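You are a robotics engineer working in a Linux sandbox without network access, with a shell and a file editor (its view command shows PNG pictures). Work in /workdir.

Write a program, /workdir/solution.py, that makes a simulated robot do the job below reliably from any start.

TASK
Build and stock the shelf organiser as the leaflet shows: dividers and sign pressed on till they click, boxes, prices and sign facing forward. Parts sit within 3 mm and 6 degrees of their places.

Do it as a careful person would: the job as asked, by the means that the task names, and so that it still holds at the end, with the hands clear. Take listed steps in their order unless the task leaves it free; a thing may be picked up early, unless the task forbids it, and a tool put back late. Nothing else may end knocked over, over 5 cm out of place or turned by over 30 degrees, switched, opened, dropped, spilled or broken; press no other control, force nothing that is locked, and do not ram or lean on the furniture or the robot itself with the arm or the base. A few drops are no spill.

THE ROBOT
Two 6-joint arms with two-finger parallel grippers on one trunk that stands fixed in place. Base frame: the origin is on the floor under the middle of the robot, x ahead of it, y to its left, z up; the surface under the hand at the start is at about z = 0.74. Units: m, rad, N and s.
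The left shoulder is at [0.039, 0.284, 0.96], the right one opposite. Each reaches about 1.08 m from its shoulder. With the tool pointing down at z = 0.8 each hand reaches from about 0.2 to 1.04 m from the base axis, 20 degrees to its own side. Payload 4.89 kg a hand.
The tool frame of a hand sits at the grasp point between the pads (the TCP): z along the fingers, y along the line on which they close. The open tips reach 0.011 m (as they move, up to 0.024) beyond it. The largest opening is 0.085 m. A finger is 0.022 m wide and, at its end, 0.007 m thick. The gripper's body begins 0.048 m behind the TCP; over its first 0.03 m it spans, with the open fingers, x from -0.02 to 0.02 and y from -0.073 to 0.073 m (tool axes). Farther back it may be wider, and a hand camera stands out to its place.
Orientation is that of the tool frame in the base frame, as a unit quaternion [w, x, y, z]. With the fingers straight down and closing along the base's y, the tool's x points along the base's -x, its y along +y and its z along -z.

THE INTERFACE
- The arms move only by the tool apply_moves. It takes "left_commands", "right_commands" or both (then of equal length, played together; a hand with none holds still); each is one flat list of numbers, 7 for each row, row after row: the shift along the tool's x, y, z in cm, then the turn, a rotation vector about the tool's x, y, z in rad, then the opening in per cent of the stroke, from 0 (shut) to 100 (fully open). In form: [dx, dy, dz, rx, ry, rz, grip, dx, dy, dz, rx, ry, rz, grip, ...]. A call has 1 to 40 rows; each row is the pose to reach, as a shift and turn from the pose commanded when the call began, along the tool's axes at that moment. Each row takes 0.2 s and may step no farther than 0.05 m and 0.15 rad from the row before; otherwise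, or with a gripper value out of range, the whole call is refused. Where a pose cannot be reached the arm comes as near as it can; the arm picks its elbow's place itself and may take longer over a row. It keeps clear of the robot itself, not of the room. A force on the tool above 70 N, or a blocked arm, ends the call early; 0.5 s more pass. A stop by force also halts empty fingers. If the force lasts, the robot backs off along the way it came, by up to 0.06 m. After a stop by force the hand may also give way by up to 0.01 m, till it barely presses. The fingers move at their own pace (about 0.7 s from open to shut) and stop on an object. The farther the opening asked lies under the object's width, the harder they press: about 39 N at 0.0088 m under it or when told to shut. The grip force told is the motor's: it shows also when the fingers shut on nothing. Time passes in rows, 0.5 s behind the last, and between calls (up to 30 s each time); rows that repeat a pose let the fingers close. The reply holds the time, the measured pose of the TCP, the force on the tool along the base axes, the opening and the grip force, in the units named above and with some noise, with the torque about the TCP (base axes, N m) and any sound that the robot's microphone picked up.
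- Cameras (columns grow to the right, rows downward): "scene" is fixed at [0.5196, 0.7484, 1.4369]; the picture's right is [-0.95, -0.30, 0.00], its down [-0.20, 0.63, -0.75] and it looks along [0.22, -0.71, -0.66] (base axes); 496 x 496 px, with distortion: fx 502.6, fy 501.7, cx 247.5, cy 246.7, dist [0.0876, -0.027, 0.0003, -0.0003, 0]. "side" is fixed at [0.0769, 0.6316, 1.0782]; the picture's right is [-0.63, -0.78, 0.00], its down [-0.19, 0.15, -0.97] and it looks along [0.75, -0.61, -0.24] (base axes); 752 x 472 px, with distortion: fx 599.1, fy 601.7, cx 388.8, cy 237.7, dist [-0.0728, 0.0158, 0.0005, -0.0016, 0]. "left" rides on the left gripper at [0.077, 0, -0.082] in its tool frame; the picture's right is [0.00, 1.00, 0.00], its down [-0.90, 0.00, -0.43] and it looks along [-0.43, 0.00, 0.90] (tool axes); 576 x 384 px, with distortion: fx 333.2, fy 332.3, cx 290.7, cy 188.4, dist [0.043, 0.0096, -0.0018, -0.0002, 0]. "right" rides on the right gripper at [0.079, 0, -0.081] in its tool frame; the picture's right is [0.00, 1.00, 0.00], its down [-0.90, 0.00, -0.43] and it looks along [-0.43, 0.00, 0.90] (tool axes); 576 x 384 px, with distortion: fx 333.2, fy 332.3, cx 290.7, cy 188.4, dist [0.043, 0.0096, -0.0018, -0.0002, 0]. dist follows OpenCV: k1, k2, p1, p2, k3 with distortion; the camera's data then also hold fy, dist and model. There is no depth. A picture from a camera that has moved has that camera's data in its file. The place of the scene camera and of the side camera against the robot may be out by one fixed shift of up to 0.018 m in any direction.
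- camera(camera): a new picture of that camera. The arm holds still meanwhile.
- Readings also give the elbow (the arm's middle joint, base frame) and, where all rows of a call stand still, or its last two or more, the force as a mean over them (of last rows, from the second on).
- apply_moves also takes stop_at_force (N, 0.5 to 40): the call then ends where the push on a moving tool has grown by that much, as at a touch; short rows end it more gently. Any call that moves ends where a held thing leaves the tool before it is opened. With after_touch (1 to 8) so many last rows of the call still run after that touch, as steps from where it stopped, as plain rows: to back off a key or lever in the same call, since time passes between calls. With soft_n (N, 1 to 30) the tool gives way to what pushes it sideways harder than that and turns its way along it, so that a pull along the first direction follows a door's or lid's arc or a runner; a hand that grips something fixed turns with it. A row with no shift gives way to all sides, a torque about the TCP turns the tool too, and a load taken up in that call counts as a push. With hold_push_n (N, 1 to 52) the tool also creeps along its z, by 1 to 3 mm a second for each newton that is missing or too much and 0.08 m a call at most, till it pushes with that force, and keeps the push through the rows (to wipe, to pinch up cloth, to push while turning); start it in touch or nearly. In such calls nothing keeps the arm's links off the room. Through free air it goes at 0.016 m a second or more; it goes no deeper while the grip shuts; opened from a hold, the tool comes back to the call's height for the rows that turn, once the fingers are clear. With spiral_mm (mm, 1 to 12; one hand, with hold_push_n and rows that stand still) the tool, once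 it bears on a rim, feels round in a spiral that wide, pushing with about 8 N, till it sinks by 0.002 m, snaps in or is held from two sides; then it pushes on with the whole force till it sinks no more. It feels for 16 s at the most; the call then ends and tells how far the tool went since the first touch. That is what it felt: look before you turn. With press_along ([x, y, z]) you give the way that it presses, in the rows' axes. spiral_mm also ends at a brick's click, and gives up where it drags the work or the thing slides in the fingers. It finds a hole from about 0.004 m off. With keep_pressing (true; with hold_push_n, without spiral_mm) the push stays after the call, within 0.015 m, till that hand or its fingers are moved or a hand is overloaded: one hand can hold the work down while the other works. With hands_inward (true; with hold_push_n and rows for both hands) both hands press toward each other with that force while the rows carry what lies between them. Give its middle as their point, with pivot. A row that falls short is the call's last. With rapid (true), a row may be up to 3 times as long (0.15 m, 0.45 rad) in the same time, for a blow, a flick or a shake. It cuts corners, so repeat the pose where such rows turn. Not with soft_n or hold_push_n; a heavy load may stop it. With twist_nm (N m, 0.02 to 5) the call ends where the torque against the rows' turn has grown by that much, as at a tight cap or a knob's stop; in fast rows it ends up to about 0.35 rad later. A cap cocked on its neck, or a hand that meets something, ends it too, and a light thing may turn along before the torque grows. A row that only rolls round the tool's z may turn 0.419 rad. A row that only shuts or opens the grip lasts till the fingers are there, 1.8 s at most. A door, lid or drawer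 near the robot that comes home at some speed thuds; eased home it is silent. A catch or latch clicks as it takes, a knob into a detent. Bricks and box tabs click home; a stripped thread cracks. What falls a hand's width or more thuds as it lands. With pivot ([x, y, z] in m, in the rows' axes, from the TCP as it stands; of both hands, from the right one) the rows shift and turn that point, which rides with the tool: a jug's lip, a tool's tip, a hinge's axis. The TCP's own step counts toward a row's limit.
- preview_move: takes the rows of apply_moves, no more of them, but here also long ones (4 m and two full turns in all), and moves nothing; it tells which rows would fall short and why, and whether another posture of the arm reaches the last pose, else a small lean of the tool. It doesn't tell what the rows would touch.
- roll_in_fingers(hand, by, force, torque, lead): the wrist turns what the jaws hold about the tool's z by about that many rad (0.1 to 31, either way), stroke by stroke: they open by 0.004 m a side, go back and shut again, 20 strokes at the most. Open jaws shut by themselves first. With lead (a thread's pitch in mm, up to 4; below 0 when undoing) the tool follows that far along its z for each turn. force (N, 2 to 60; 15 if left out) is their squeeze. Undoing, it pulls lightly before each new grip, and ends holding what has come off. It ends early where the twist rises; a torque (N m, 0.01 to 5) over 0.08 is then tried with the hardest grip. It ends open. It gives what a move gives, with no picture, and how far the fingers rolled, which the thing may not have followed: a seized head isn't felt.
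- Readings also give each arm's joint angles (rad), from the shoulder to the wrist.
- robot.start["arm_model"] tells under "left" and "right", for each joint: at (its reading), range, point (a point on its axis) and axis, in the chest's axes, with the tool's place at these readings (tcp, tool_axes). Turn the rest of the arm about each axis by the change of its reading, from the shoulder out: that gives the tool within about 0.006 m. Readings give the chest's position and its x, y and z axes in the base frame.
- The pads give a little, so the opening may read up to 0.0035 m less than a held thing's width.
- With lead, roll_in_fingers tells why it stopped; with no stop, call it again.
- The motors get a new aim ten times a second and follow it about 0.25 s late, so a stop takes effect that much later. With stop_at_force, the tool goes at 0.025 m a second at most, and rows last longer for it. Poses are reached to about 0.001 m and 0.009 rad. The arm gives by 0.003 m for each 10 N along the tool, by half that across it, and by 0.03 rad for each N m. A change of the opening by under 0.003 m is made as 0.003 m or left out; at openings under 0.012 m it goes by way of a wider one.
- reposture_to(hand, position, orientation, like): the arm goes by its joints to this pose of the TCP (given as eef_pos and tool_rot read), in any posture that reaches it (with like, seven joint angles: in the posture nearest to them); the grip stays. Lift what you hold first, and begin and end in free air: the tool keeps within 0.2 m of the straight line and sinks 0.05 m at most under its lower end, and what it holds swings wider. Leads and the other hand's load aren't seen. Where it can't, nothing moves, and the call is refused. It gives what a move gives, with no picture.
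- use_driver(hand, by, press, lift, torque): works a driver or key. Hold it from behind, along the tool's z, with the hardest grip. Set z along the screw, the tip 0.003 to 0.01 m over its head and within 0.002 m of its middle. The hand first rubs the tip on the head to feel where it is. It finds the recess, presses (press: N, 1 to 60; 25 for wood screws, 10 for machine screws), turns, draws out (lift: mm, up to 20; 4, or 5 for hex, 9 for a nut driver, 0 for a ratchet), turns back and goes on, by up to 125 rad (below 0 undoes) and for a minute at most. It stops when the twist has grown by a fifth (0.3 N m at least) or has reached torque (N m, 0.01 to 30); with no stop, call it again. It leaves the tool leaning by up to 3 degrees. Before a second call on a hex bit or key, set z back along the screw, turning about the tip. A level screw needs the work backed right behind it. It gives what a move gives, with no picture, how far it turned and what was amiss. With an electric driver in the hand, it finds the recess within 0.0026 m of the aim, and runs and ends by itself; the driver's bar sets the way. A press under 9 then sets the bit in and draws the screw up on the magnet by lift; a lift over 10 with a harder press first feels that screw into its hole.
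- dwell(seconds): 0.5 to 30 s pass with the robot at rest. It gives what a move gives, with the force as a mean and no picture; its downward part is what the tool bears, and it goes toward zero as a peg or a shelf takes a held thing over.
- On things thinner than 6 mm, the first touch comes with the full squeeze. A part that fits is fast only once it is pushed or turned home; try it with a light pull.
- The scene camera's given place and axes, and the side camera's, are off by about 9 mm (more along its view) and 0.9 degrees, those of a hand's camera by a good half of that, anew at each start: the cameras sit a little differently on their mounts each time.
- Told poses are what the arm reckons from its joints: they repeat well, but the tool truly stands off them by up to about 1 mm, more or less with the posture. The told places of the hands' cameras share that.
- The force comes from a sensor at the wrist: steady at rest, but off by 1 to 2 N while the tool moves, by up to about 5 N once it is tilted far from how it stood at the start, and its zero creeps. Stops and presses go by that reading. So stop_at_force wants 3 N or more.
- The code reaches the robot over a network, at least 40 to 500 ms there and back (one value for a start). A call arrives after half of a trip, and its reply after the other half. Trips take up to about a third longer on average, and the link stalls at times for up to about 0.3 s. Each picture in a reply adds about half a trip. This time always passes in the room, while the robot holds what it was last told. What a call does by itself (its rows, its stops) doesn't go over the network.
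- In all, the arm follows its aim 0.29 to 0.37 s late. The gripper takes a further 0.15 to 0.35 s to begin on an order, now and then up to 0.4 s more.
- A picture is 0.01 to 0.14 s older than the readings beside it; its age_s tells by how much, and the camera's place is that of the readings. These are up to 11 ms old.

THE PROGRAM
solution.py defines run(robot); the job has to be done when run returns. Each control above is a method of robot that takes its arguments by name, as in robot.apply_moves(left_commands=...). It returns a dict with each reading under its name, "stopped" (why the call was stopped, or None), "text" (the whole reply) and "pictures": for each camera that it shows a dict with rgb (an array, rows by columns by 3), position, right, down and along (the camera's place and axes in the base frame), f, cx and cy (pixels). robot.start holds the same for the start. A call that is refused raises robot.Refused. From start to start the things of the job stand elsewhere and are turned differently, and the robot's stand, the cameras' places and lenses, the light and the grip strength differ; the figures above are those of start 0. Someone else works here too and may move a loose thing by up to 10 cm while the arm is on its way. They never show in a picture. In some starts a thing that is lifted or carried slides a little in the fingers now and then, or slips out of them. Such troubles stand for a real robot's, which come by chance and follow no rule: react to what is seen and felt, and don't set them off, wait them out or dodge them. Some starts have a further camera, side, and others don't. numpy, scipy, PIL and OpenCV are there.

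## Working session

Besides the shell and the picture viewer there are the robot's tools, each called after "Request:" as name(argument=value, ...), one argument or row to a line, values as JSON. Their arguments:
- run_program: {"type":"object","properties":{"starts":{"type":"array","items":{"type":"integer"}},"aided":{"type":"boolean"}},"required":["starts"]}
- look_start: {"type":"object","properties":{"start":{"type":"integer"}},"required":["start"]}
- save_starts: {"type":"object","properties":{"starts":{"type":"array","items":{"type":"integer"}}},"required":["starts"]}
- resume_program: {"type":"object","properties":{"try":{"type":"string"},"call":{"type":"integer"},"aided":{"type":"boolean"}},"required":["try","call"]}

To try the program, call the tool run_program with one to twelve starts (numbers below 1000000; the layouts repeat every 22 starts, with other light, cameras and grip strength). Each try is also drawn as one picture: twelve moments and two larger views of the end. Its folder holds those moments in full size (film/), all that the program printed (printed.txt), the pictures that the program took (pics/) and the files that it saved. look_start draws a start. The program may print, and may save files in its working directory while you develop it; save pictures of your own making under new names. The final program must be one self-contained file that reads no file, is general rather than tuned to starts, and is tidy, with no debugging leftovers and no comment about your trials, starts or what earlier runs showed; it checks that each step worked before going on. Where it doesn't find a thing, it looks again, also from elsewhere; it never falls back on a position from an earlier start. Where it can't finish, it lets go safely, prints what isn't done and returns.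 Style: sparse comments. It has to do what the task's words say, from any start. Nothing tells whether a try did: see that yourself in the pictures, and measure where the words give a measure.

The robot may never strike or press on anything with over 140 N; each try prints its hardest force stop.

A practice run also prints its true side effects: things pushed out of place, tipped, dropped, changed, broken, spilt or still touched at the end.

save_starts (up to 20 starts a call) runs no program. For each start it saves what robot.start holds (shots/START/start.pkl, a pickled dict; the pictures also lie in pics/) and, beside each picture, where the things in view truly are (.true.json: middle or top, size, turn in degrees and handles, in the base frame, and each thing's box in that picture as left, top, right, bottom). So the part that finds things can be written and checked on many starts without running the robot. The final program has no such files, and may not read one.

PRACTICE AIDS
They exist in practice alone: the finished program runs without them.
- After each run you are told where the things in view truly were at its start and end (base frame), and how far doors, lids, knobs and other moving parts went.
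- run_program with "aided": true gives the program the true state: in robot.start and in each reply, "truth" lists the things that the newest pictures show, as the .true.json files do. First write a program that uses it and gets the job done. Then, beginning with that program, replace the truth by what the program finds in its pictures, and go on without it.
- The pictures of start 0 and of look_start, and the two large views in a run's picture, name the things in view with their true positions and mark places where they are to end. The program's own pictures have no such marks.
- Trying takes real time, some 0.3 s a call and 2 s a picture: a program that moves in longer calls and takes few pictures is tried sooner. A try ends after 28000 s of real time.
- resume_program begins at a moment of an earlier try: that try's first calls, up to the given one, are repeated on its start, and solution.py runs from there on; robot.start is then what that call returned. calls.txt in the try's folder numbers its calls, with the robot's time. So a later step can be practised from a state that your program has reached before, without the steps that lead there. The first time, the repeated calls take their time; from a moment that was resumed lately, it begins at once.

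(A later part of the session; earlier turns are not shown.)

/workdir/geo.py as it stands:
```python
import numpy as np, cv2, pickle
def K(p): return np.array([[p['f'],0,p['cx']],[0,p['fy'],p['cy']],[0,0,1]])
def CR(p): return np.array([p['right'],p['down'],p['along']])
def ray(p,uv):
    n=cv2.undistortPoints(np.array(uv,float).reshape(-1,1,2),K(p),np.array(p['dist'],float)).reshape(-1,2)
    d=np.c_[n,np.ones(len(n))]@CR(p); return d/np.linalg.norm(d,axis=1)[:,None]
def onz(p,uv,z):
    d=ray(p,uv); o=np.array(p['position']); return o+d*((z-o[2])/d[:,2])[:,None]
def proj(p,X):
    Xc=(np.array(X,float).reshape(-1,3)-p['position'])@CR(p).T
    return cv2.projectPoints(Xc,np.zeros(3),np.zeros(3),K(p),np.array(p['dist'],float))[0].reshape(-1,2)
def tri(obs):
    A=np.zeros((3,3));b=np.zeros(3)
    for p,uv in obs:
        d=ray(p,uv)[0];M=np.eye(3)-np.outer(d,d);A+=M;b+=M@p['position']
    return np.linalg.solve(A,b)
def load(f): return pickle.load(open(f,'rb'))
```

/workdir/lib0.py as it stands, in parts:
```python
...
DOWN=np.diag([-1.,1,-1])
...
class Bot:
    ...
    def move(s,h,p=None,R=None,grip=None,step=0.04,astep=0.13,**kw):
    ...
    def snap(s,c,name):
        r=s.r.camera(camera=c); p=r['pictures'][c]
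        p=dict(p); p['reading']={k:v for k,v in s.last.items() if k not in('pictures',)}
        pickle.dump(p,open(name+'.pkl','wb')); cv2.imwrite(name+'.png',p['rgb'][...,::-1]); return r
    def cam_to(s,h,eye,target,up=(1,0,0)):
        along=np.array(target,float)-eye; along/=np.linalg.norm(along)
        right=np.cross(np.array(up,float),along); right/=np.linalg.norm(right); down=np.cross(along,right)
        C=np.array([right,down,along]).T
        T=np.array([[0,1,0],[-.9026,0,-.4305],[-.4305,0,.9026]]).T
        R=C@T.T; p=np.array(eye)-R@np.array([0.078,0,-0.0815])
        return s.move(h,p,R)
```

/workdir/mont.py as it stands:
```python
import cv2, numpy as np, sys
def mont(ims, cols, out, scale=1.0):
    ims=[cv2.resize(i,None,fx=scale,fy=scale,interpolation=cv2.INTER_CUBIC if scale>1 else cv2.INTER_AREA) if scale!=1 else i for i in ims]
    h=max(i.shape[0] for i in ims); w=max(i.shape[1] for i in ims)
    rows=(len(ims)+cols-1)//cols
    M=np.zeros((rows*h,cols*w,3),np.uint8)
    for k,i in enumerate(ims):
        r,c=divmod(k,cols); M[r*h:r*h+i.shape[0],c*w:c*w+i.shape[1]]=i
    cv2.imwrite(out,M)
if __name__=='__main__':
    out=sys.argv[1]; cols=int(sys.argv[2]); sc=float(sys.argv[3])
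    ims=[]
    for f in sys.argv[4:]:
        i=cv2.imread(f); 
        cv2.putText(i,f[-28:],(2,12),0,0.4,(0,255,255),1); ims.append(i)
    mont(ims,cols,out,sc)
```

View /workdir/tmp/a.png

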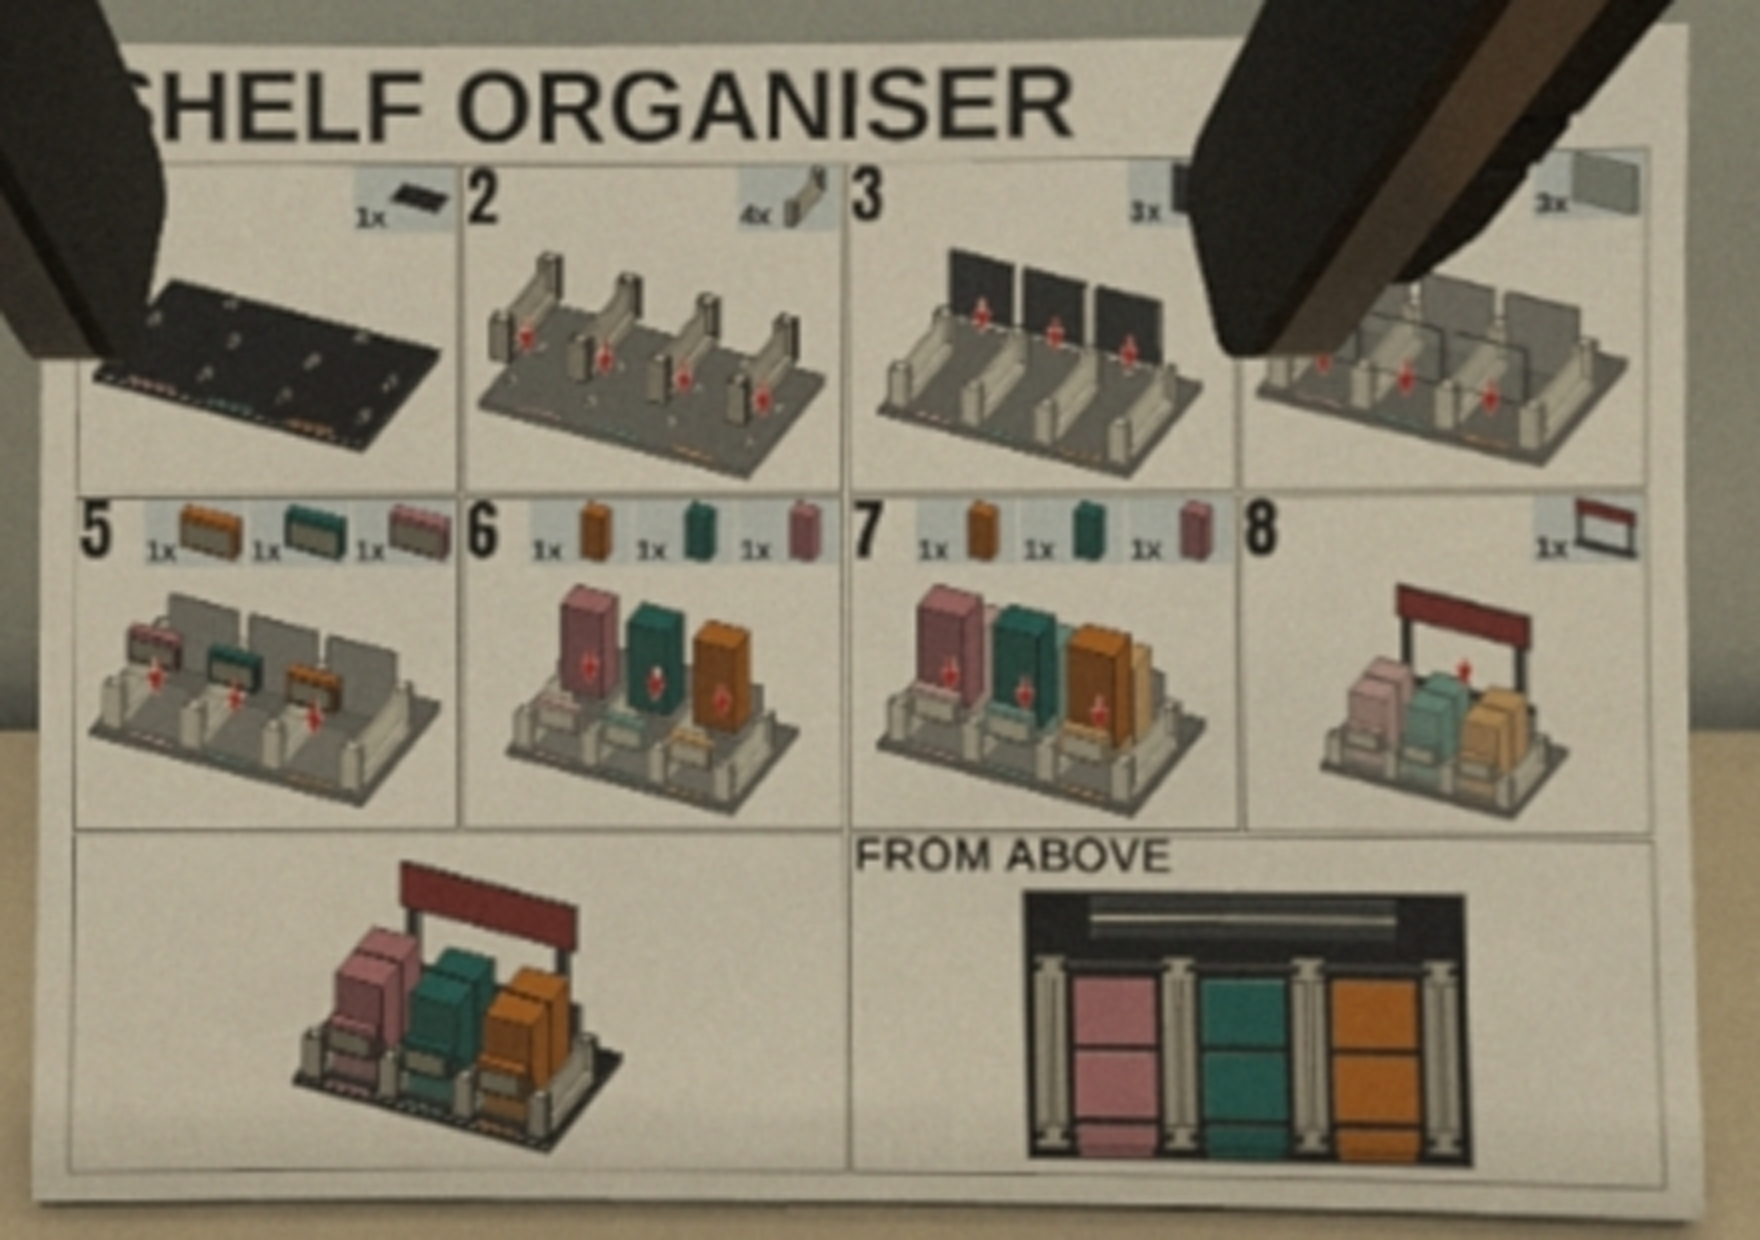

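```bash
cd /workdir; python3 - <<'E'
from geo import *
d=load('shots/1/start.pkl');p=d['pictures']['scene']
print(onz(p,[[182,286],[136,348],[160,403],[123,290]],0.76))
print(onz(p,[[144,172],[140,135]],0.75))
E
cat lib0.py > solution.py; cat >> solution.py <<'E'
def orbit(b,h,name,c,views,d=0.17):
    c=np.array(c)
    for i,(az,el) in enumerate(views):
        a=np.radians(az);e=np.radians(el)
        f=np.array([np.cos(a),np.sin(a),0])
        eye=c-d*np.cos(e)*f+[0,0,d*np.sin(e)]
        b.cam_to(h,eye,c,f); b.move(h)
        b.snap(h,f'{name}{i}')
def run(robot):
    b=Bot(robot)
    b.move('right',[0.45,-0.5,1.1])
    b.move('left',[0.75,0.4,1.05],DOWN); b.snap('left','ov')
    orbit(b,'left','ds',[0.885,0.35,0.765],[(0,60),(45,55),(90,45),(90,70),(90,89),(0,80),(-45,60),(-90,45)],0.19)
    b.move('left',[0.75,0.4,1.05],DOWN)
    orbit(b,'left','dl',[0.93,0.50,0.75],[(0,60),(45,55),(90,45),(90,70),(90,89),(0,80),(-45,60),(-90,45),(-90,70)],0.17)
    b.move('left',[0.75,0.4,1.05],DOWN)
    orbit(b,'left','b',[0.762,0.11,0.75],[(-14,85),(-14,60),(30,60),(76,85),(76,55),(-60,60),(-104,60)],0.25)
    b.move('left',[0.75,0.4,1.05],DOWN)
    orbit(b,'left','r',[0.70,0.39,0.77],[(0,80),(0,55),(45,55),(90,60),(90,85),(-45,55),(-90,55)],0.22)
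E
```

```text
[[0.86993871 0.29299688 0.76      ]
 [0.97106573 0.42511959 0.76      ]
 [0.92995152 0.54306545 0.76      ]
 [0.99633122 0.28032886 0.76      ]]
[[ 0.94004609 -0.11643757  0.75      ]
 [ 0.94537349 -0.28679859  0.75      ]]
```

```bash
cd /workdir; sed -i 's/\[0.885,0.35,0.765\]/[0.87,0.293,0.765]/; s/\[0.93,0.50,0.75\]/[0.93,0.543,0.75]/' solution.py
```

```text
(no output)
```

Request:
run_program(
  starts=[1],
)

```text
start 1: the program ran to its end; ended at 112 s after 99 calls; force stops 0; side effects: none; picture: runs/004_start1/film.png
truly, at the start (base frame, m): shelf organiser base middle [0.762, 0.111, 0.75], turned -14.0 degrees; clear front stop middle [0.661, 0.452, 0.776], turned -99.0 degrees; clear front stop middle [0.706, 0.445, 0.776], turned -99.0 degrees; clear front stop middle [0.75, 0.438, 0.776], turned -99.0 degrees; grey back stop middle [0.647, 0.349, 0.786], turned -99.0 degrees; grey back stop middle [0.692, 0.342, 0.786], turned -99.0 degrees; grey back stop middle [0.736, 0.335, 0.786], turned -99.0 degrees; pink rose mask box middle [0.972, 0.005, 0.8], turned 104.0 degrees; pink rose mask box middle [0.894, -0.466, 0.8], turned -106.0 degrees; pink price clip middle [0.664, -0.383, 0.758], turned 39.0 degrees; teal sea spray box middle [1.061, -0.167, 0.8], turned -52.0 degrees; teal sea spray box middle [0.786, -0.407, 0.8], turned 10.0 degrees; teal price clip middle [0.732, -0.182, 0.758], turned 170.0 degrees; orange ginger tonic box middle [0.735, -0.256, 0.8], turned -97.0 degrees; orange ginger tonic box middle [0.815, -0.108, 0.8], turned -66.0 degrees; orange price clip middle [0.624, -0.236, 0.758], turned 94.0 degrees
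truly, at the end (base frame, m): shelf organiser base middle [0.762, 0.111, 0.75], turned -14.0 degrees; clear front stop middle [0.661, 0.452, 0.776], turned -99.0 degrees; clear front stop middle [0.706, 0.445, 0.776], turned -99.0 degrees; clear front stop middle [0.75, 0.438, 0.776], turned -99.0 degrees; grey back stop middle [0.647, 0.349, 0.786], turned -99.0 degrees; grey back stop middle [0.692, 0.342, 0.786], turned -99.0 degrees; grey back stop middle [0.736, 0.335, 0.786], turned -99.0 degrees; pink rose mask box middle [0.972, 0.005, 0.8], turned 104.0 degrees; pink rose mask box middle [0.894, -0.466, 0.8], turned -106.0 degrees; pink price clip middle [0.664, -0.383, 0.758], turned 39.0 degrees; teal sea spray box middle [1.061, -0.167, 0.8], turned -52.0 degrees; teal sea spray box middle [0.786, -0.407, 0.8], turned 10.0 degrees; teal price clip middle [0.732, -0.182, 0.758], turned 170.0 degrees; orange ginger tonic box middle [0.735, -0.256, 0.8], turned -97.0 degrees; orange ginger tonic box middle [0.815, -0.108, 0.8], turned -66.0 degrees; orange price clip middle [0.624, -0.236, 0.758], turned 94.0 degrees
```

```bash
cd /workdir; cat > crop.py <<'E'
import sys,cv2,glob
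from mont import mont
out=sys.argv[1];cols=int(sys.argv[2]);sc=float(sys.argv[3]);x0,y0,x1,y1=map(int,sys.argv[4].split(','))
ims=[]
for f in sys.argv[5:]:
    i=cv2.resize(cv2.imread(f)[y0:y1,x0:x1],None,fx=sc,fy=sc,interpolation=cv2.INTER_CUBIC)
    cv2.putText(i,f.split('/')[-1],(2,12),0,0.5,(0,255,255),1); ims.append(i)
mont(ims,cols,out)
E
python3 crop.py tmp/a.png 3 2 130,50,450,330 runs/004_start1/ds?.png; python3 crop.py tmp/b.png 3 2 130,50,450,330 runs/004_start1/dl?.png
```

```text
(no output)
```

View /workdir/tmp/a.png

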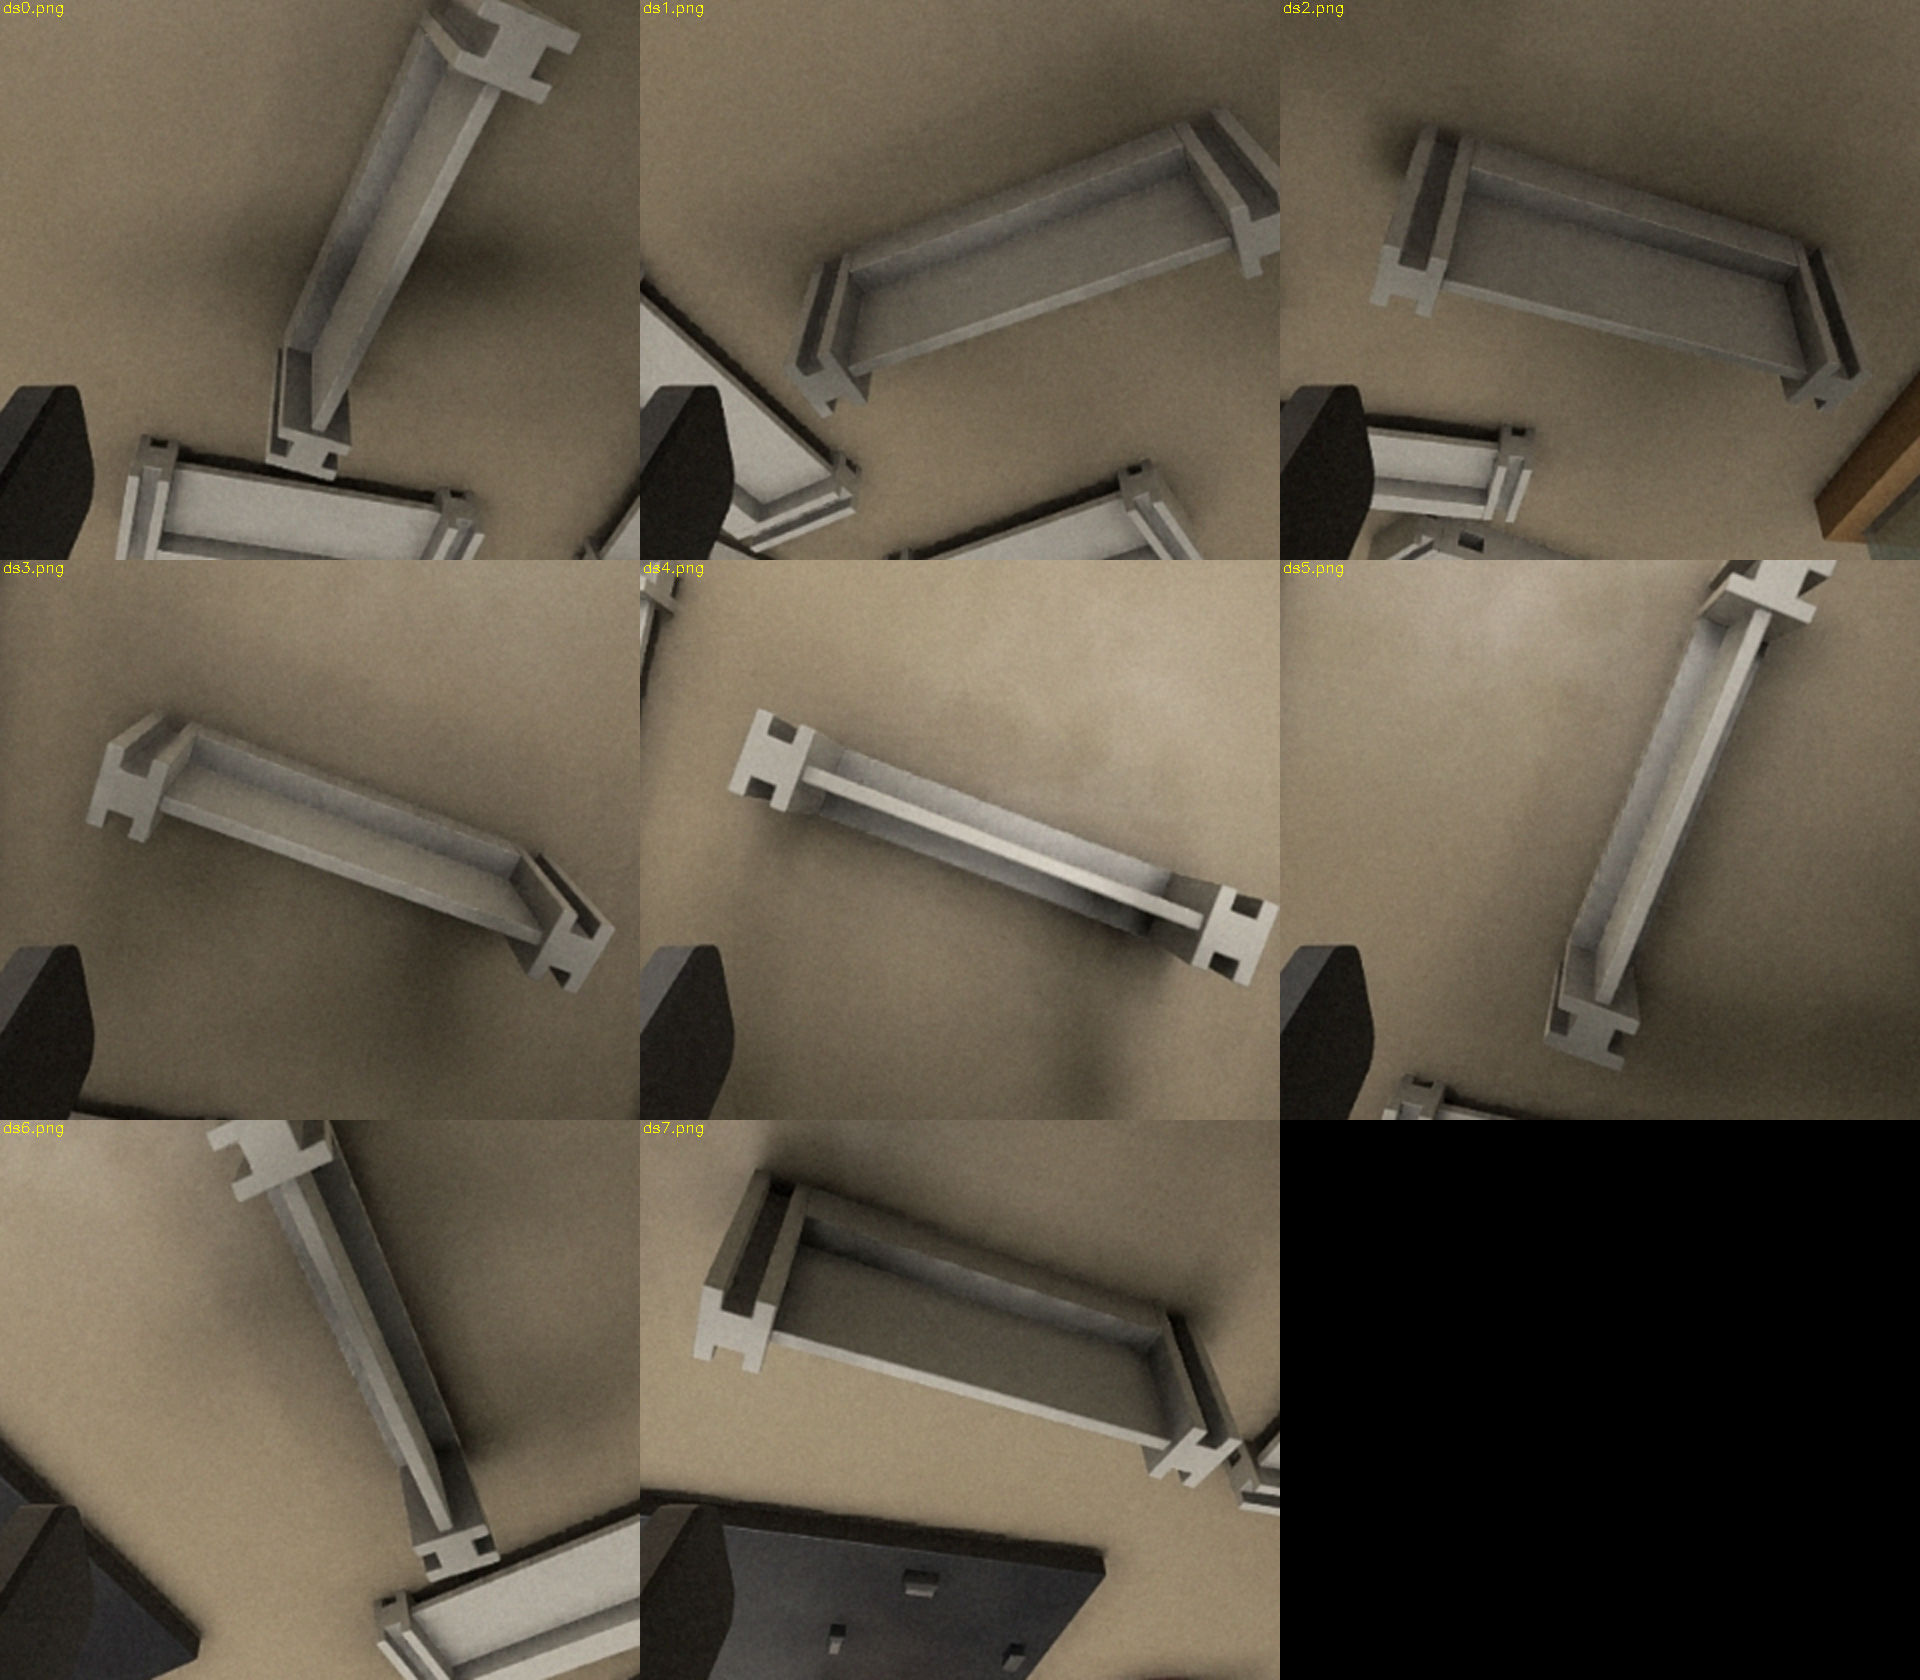

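View /workdir/tmp/b.png

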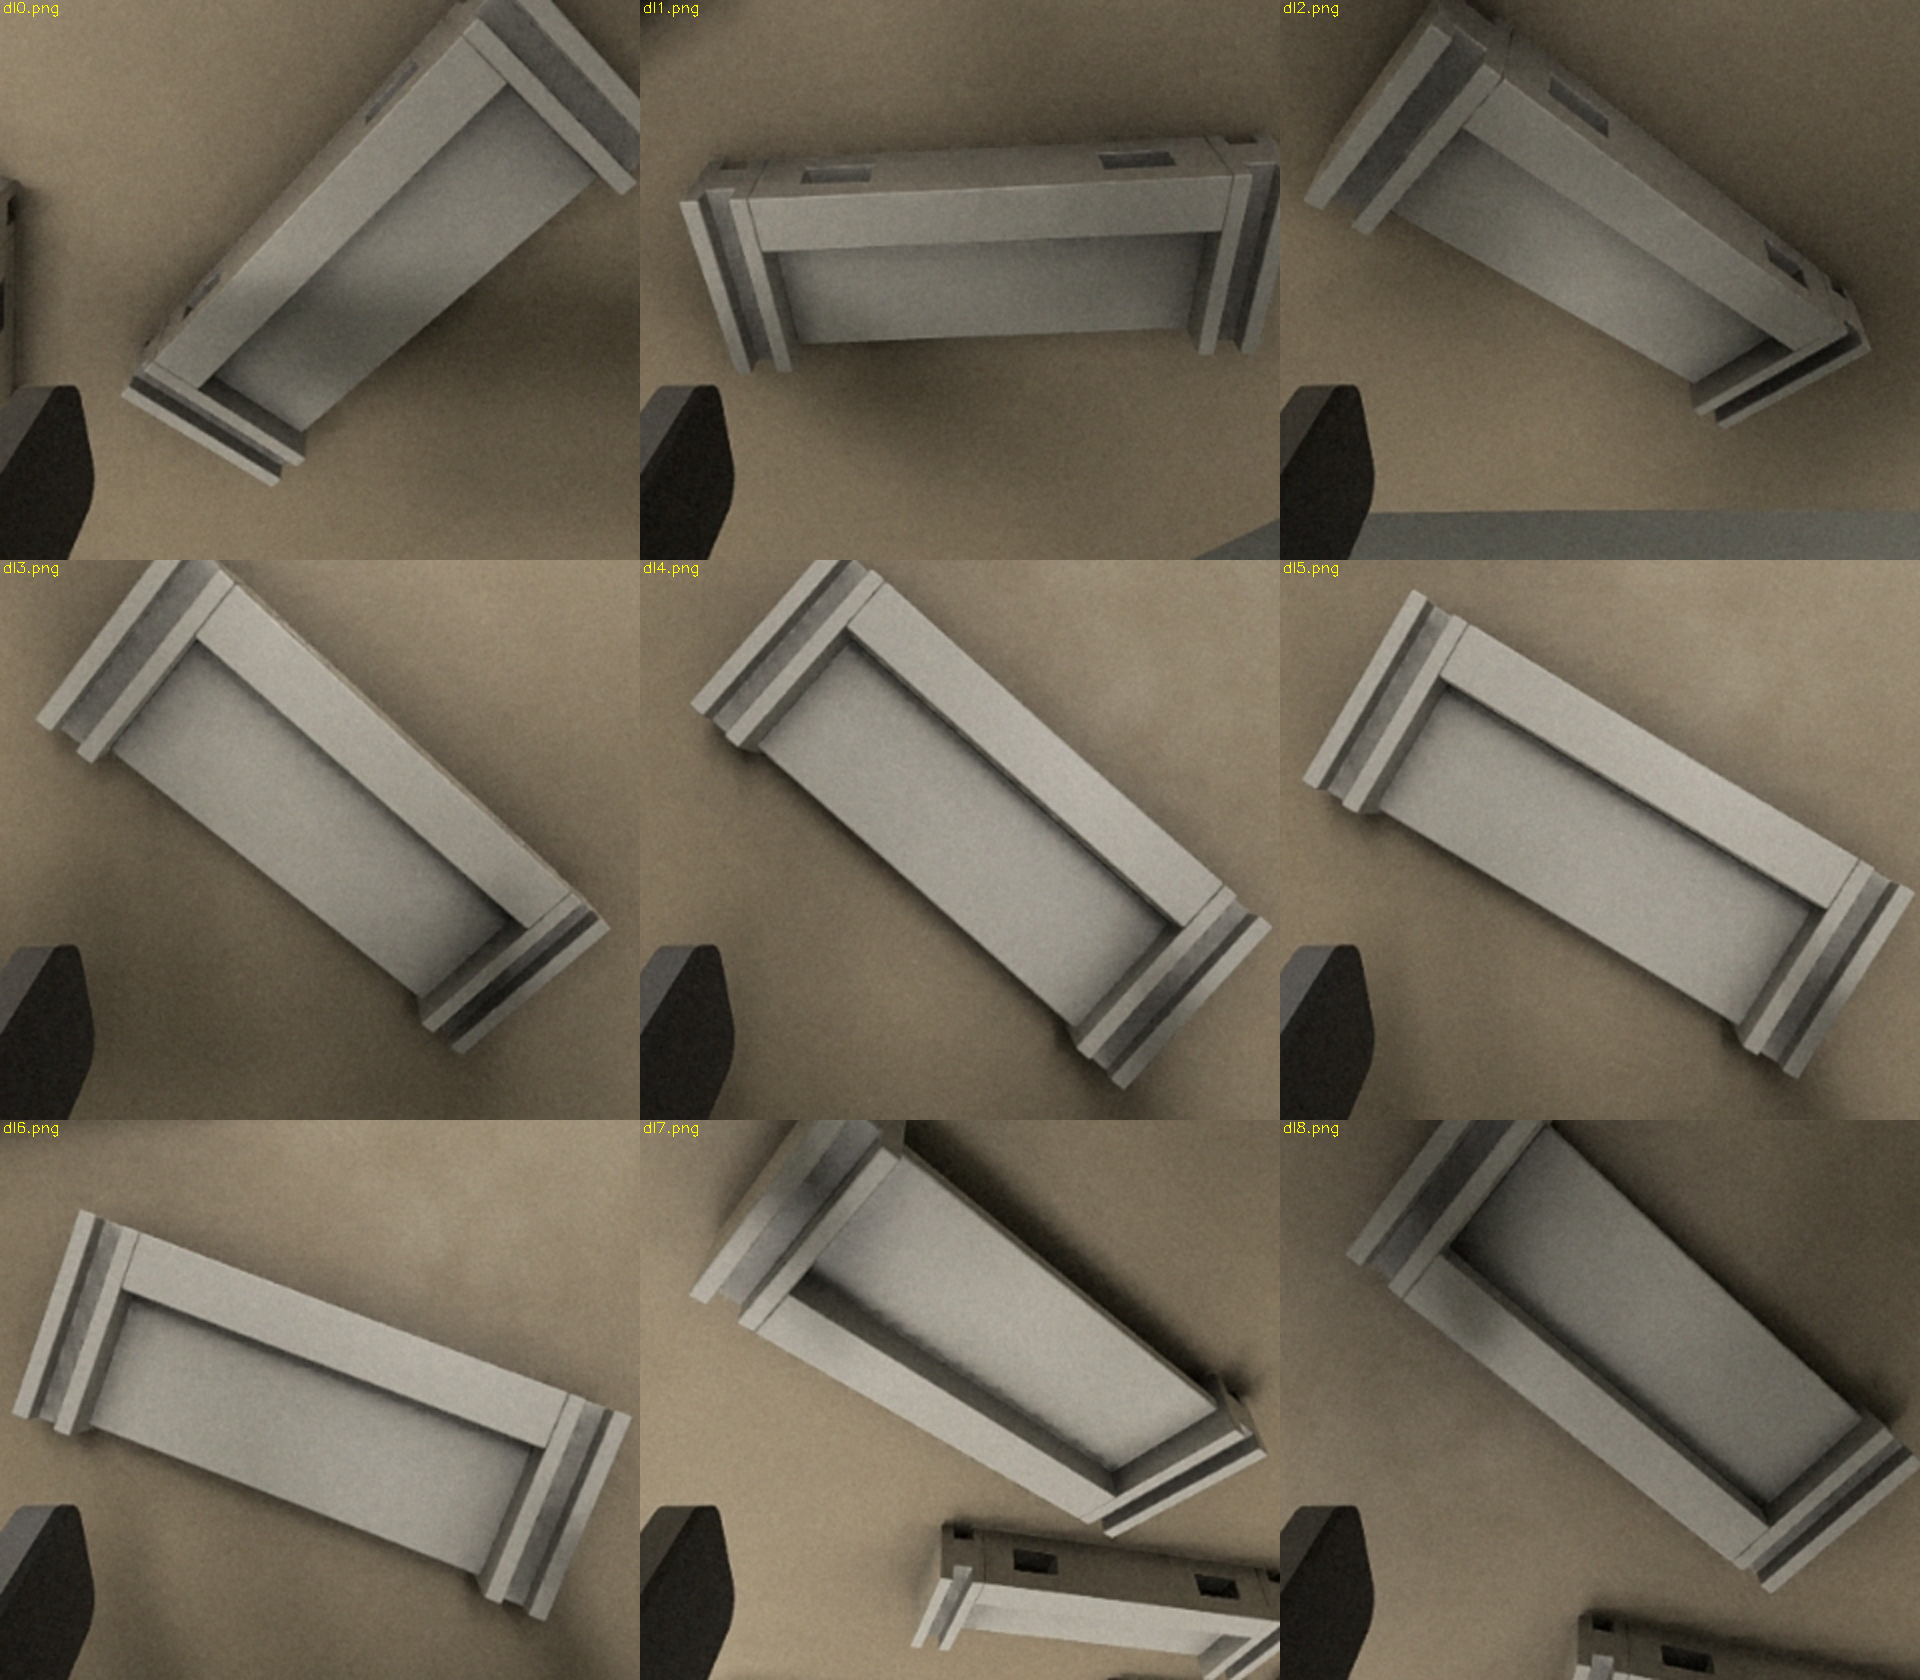

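```bash
cd /workdir; python3 mont.py tmp/a.png 3 1.1 runs/004_start1/b[0-5].png; python3 mont.py tmp/b.png 3 1.1 runs/004_start1/r[0-5].png
```

```text
(no output)
```

View /workdir/tmp/a.png

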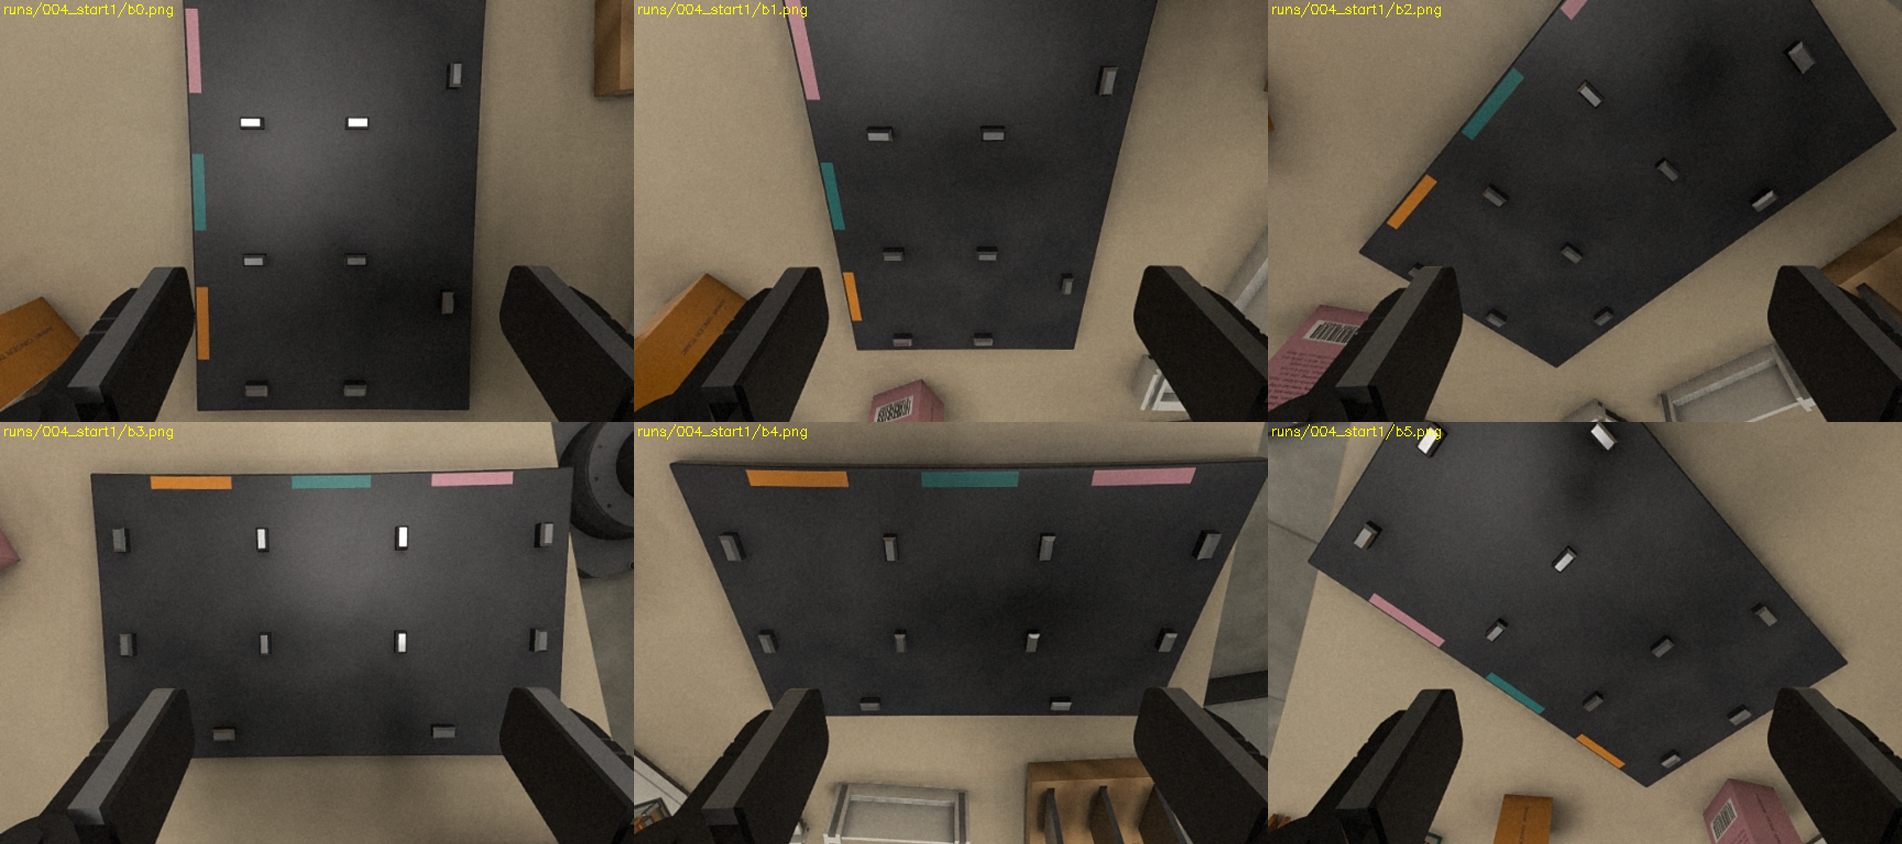

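View /workdir/tmp/b.png

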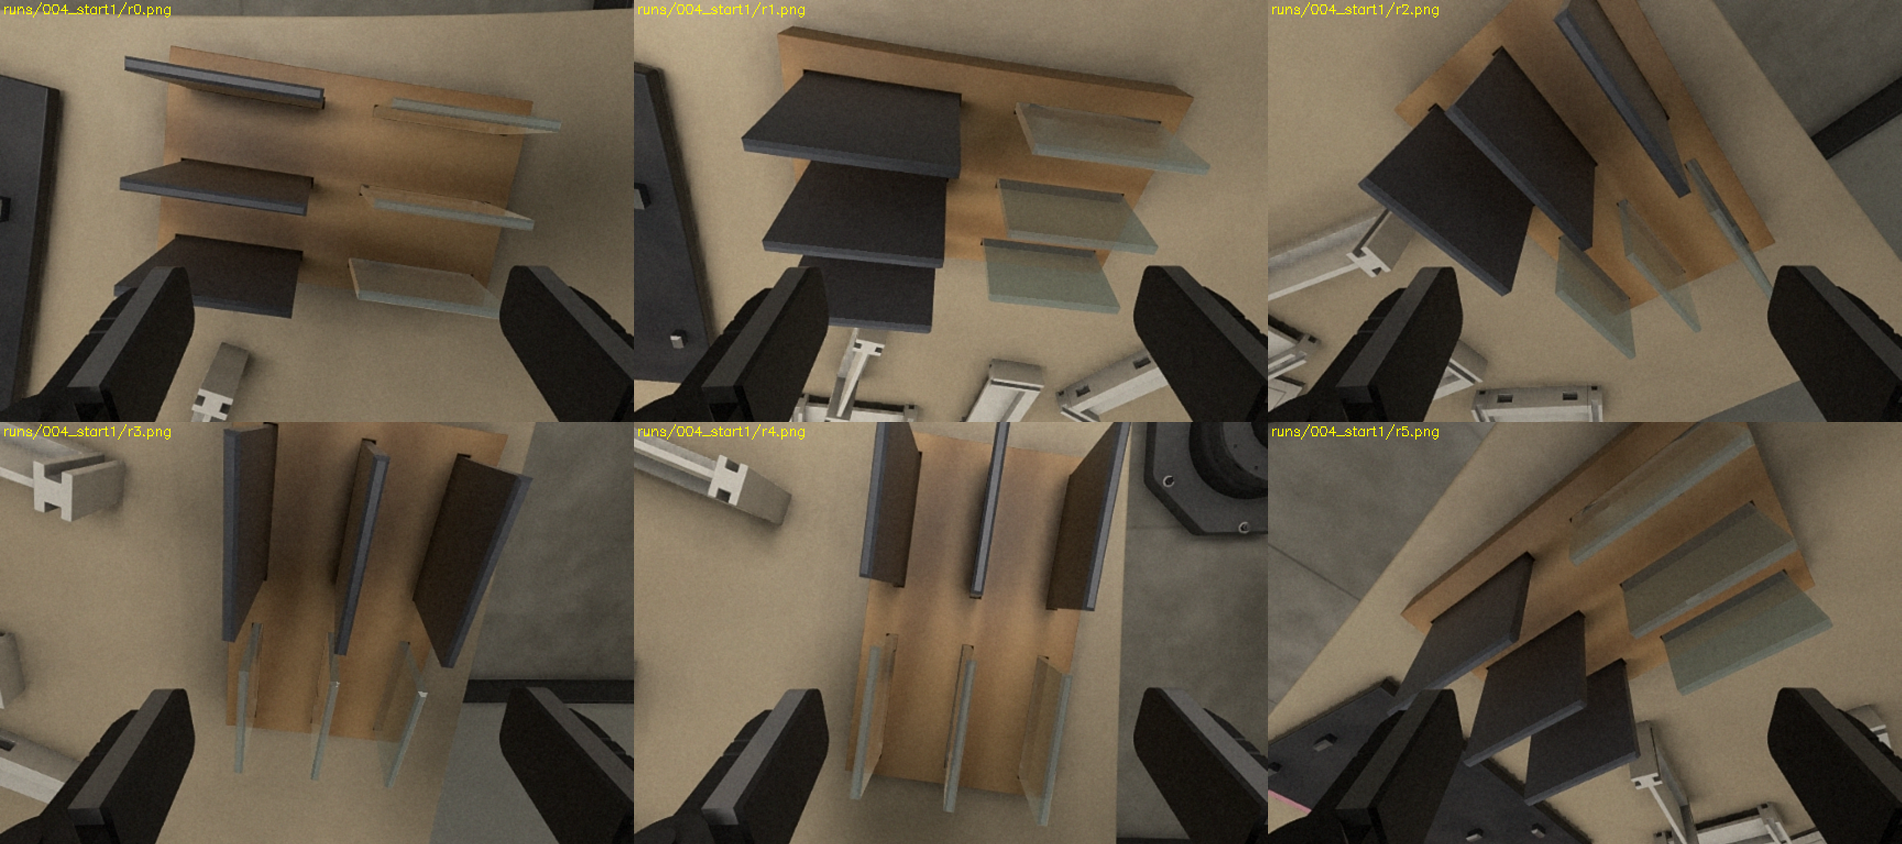

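```bash
cd /workdir; cat lib0.py > solution.py; cat >> solution.py <<'E'
def orbit(b,h,name,c,views,d=0.17):
    c=np.array(c)
    for i,(az,el) in enumerate(views):
        a=np.radians(az);e=np.radians(el)
        f=np.array([np.cos(a),np.sin(a),0])
        eye=c-d*np.cos(e)*f+[0,0,d*np.sin(e)]
        b.cam_to(h,eye,c,f); b.move(h)
        b.snap(h,f'{name}{i}')
def run(robot):
    b=Bot(robot)
    b.move('left',[0.45,0.5,1.1])
    b.move('right',[0.6,-0.35,1.1],DOWN); b.snap('right','ov')
    orbit(b,'right','s',[0.943,-0.20,0.83],[(0,75),(0,50),(45,60),(80,60),(-45,60),(-90,65)],0.3)
    b.move('right',[0.55,-0.35,1.1],DOWN)
    b.move('right',[0.55,-0.3,0.95],DOWN)
    orbit(b,'right','c',[0.624,-0.236,0.76],[(0,70),(0,40),(0,20),(45,30),(90,30),(90,60),(90,85),(-45,35)],0.17)
    b.move('right',[0.55,-0.35,1.0],DOWN)
    orbit(b,'right','k',[0.664,-0.383,0.76],[(39,70),(39,35),(80,35),(120,45)],0.16)
    b.move('right',[0.55,-0.35,1.05],DOWN)
    orbit(b,'right','x',[0.786,-0.407,0.84],[(0,80),(10,45),(90,60),(-80,50)],0.22)
    b.move('right',[0.55,-0.35,1.1],DOWN)
    orbit(b,'right','y',[0.735,-0.256,0.84],[(0,80),(0,45),(90,60),(-80,50)],0.22)
    b.move('right',[0.45,-0.5,1.1],DOWN)
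    b.move('left',[0.7,0.2,1.05])
    orbit(b,'left','b',[0.762,0.11,0.75],[(76,85),(-14,80),(-60,70)],0.3)
    c=np.array([0.762,0.111]);a=np.radians(-14)
    u=np.array([np.cos(a),np.sin(a)]);v=np.array([-u[1],u[0]])
    p=c+u*(-0.02)+v*0.02
    b.move('left',[p[0],p[1],0.9],DOWN,0)
    b.move('left',[p[0],p[1],0.79],DOWN,0)
    r=b.move('left',[p[0],p[1],0.76],DOWN,0,stop_at_force=5); print(r['text'])
    b.move('left',[p[0],p[1],0.9],DOWN,0)
E
```

```text
(no output)
```

Request:
run_program(
  starts=[1],
)

```text
start 1: the program ran to its end; ended at 132 s after 101 calls; force stops 0; side effects: none; picture: runs/005_start1/film.png
truly, at the start (base frame, m): shelf organiser base middle [0.762, 0.111, 0.75], turned -14.0 degrees; clear front stop middle [0.661, 0.452, 0.776], turned -99.0 degrees; clear front stop middle [0.706, 0.445, 0.776], turned -99.0 degrees; clear front stop middle [0.75, 0.438, 0.776], turned -99.0 degrees; grey back stop middle [0.647, 0.349, 0.786], turned -99.0 degrees; grey back stop middle [0.692, 0.342, 0.786], turned -99.0 degrees; grey back stop middle [0.736, 0.335, 0.786], turned -99.0 degrees; pink rose mask box middle [0.972, 0.005, 0.8], turned 104.0 degrees; pink rose mask box middle [0.894, -0.466, 0.8], turned -106.0 degrees; pink price clip middle [0.664, -0.383, 0.758], turned 39.0 degrees; teal sea spray box middle [1.061, -0.167, 0.8], turned -52.0 degrees; teal sea spray box middle [0.786, -0.407, 0.8], turned 10.0 degrees; teal price clip middle [0.732, -0.182, 0.758], turned 170.0 degrees; orange ginger tonic box middle [0.735, -0.256, 0.8], turned -97.0 degrees; orange ginger tonic box middle [0.815, -0.108, 0.8], turned -66.0 degrees; orange price clip middle [0.624, -0.236, 0.758], turned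 94.0 degrees
truly, at the end (base frame, m): shelf organiser base middle [0.762, 0.111, 0.75], turned -14.0 degrees; clear front stop middle [0.661, 0.452, 0.776], turned -99.0 degrees; clear front stop middle [0.706, 0.445, 0.776], turned -99.0 degrees; clear front stop middle [0.75, 0.438, 0.776], turned -99.0 degrees; grey back stop middle [0.647, 0.349, 0.786], turned -99.0 degrees; grey back stop middle [0.692, 0.342, 0.786], turned -99.0 degrees; grey back stop middle [0.736, 0.335, 0.786], turned -99.0 degrees; pink rose mask box middle [0.972, 0.005, 0.8], turned 104.0 degrees; pink rose mask box middle [0.894, -0.466, 0.8], turned -106.0 degrees; pink price clip middle [0.664, -0.383, 0.758], turned 39.0 degrees; teal sea spray box middle [1.061, -0.167, 0.8], turned -52.0 degrees; teal sea spray box middle [0.786, -0.407, 0.8], turned 10.0 degrees; teal price clip middle [0.732, -0.182, 0.758], turned 170.0 degrees; orange ginger tonic box middle [0.735, -0.256, 0.8], turned -97.0 degrees; orange ginger tonic box middle [0.815, -0.108, 0.8], turned -66.0 degrees; orange price clip middle [0.624, -0.236, 0.758], turned 94.0 degrees
stopped stopped in row 1 (left hand): the force on the tool changed by as much as was asked; the commanded pose now lies on the row's line, as far along as the tool got
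t: 130.7
left_eef_pos: [0.747, 0.1353, 0.7752]
left_tool_rot: [0.0, 0.002, 1.0, -0.002]
left_ft_force: [-0.6, 0.0, 1.5]
left_ft_torque: [0.01, 0.02, 0.0]
left_finger_gap: 0.0
left_grasp_force: 33.9
left_joint angles: [0.211, 0.829, 0.0, 1.368, 2.199, 1.567, 0.208]
left_elbow: [0.365, 0.348, 1.247]
right_eef_pos: [0.4493, -0.4995, 1.0983]
right_tool_rot: [0.0, 0.002, 1.0, 0.002]
right_ft_force: [0.3, -0.6, -0.3]
right_ft_torque: [0.08, 0.03, 0.01]
right_finger_gap: 0.0851
right_grasp_force: 0.0
right_joint angles: [-0.546, -0.279, 0.0, 1.922, 1.641, 1.567, -0.545]
right_elbow: [-0.036, -0.353, 1.3691]
left joints allow a turn about the tool's z of: [3.142, -2.793]
chest position: [-0.0, 0.0, 0.96]
chest axes: [[1.0, 0.0, 0.0], [0.0, 1.0, 0.0], [0.0, 0.0, 1.0]]
stopped in row 1 (left hand): the force on the tool changed by as much as was asked; the commanded pose now lies on the row's line, as far along as the tool got
```

```bash
cd /workdir; R=runs/005_start1; python3 mont.py tmp/a.png 3 1.1 $R/s[0-5].png; python3 crop.py tmp/b.png 4 2 170,90,410,290 $R/c?.png $R/k?.png;  python3 crop.py tmp/c.png 4 1.5 130,20,450,330 $R/x?.png $R/y?.png
```

```text
(no output)
```

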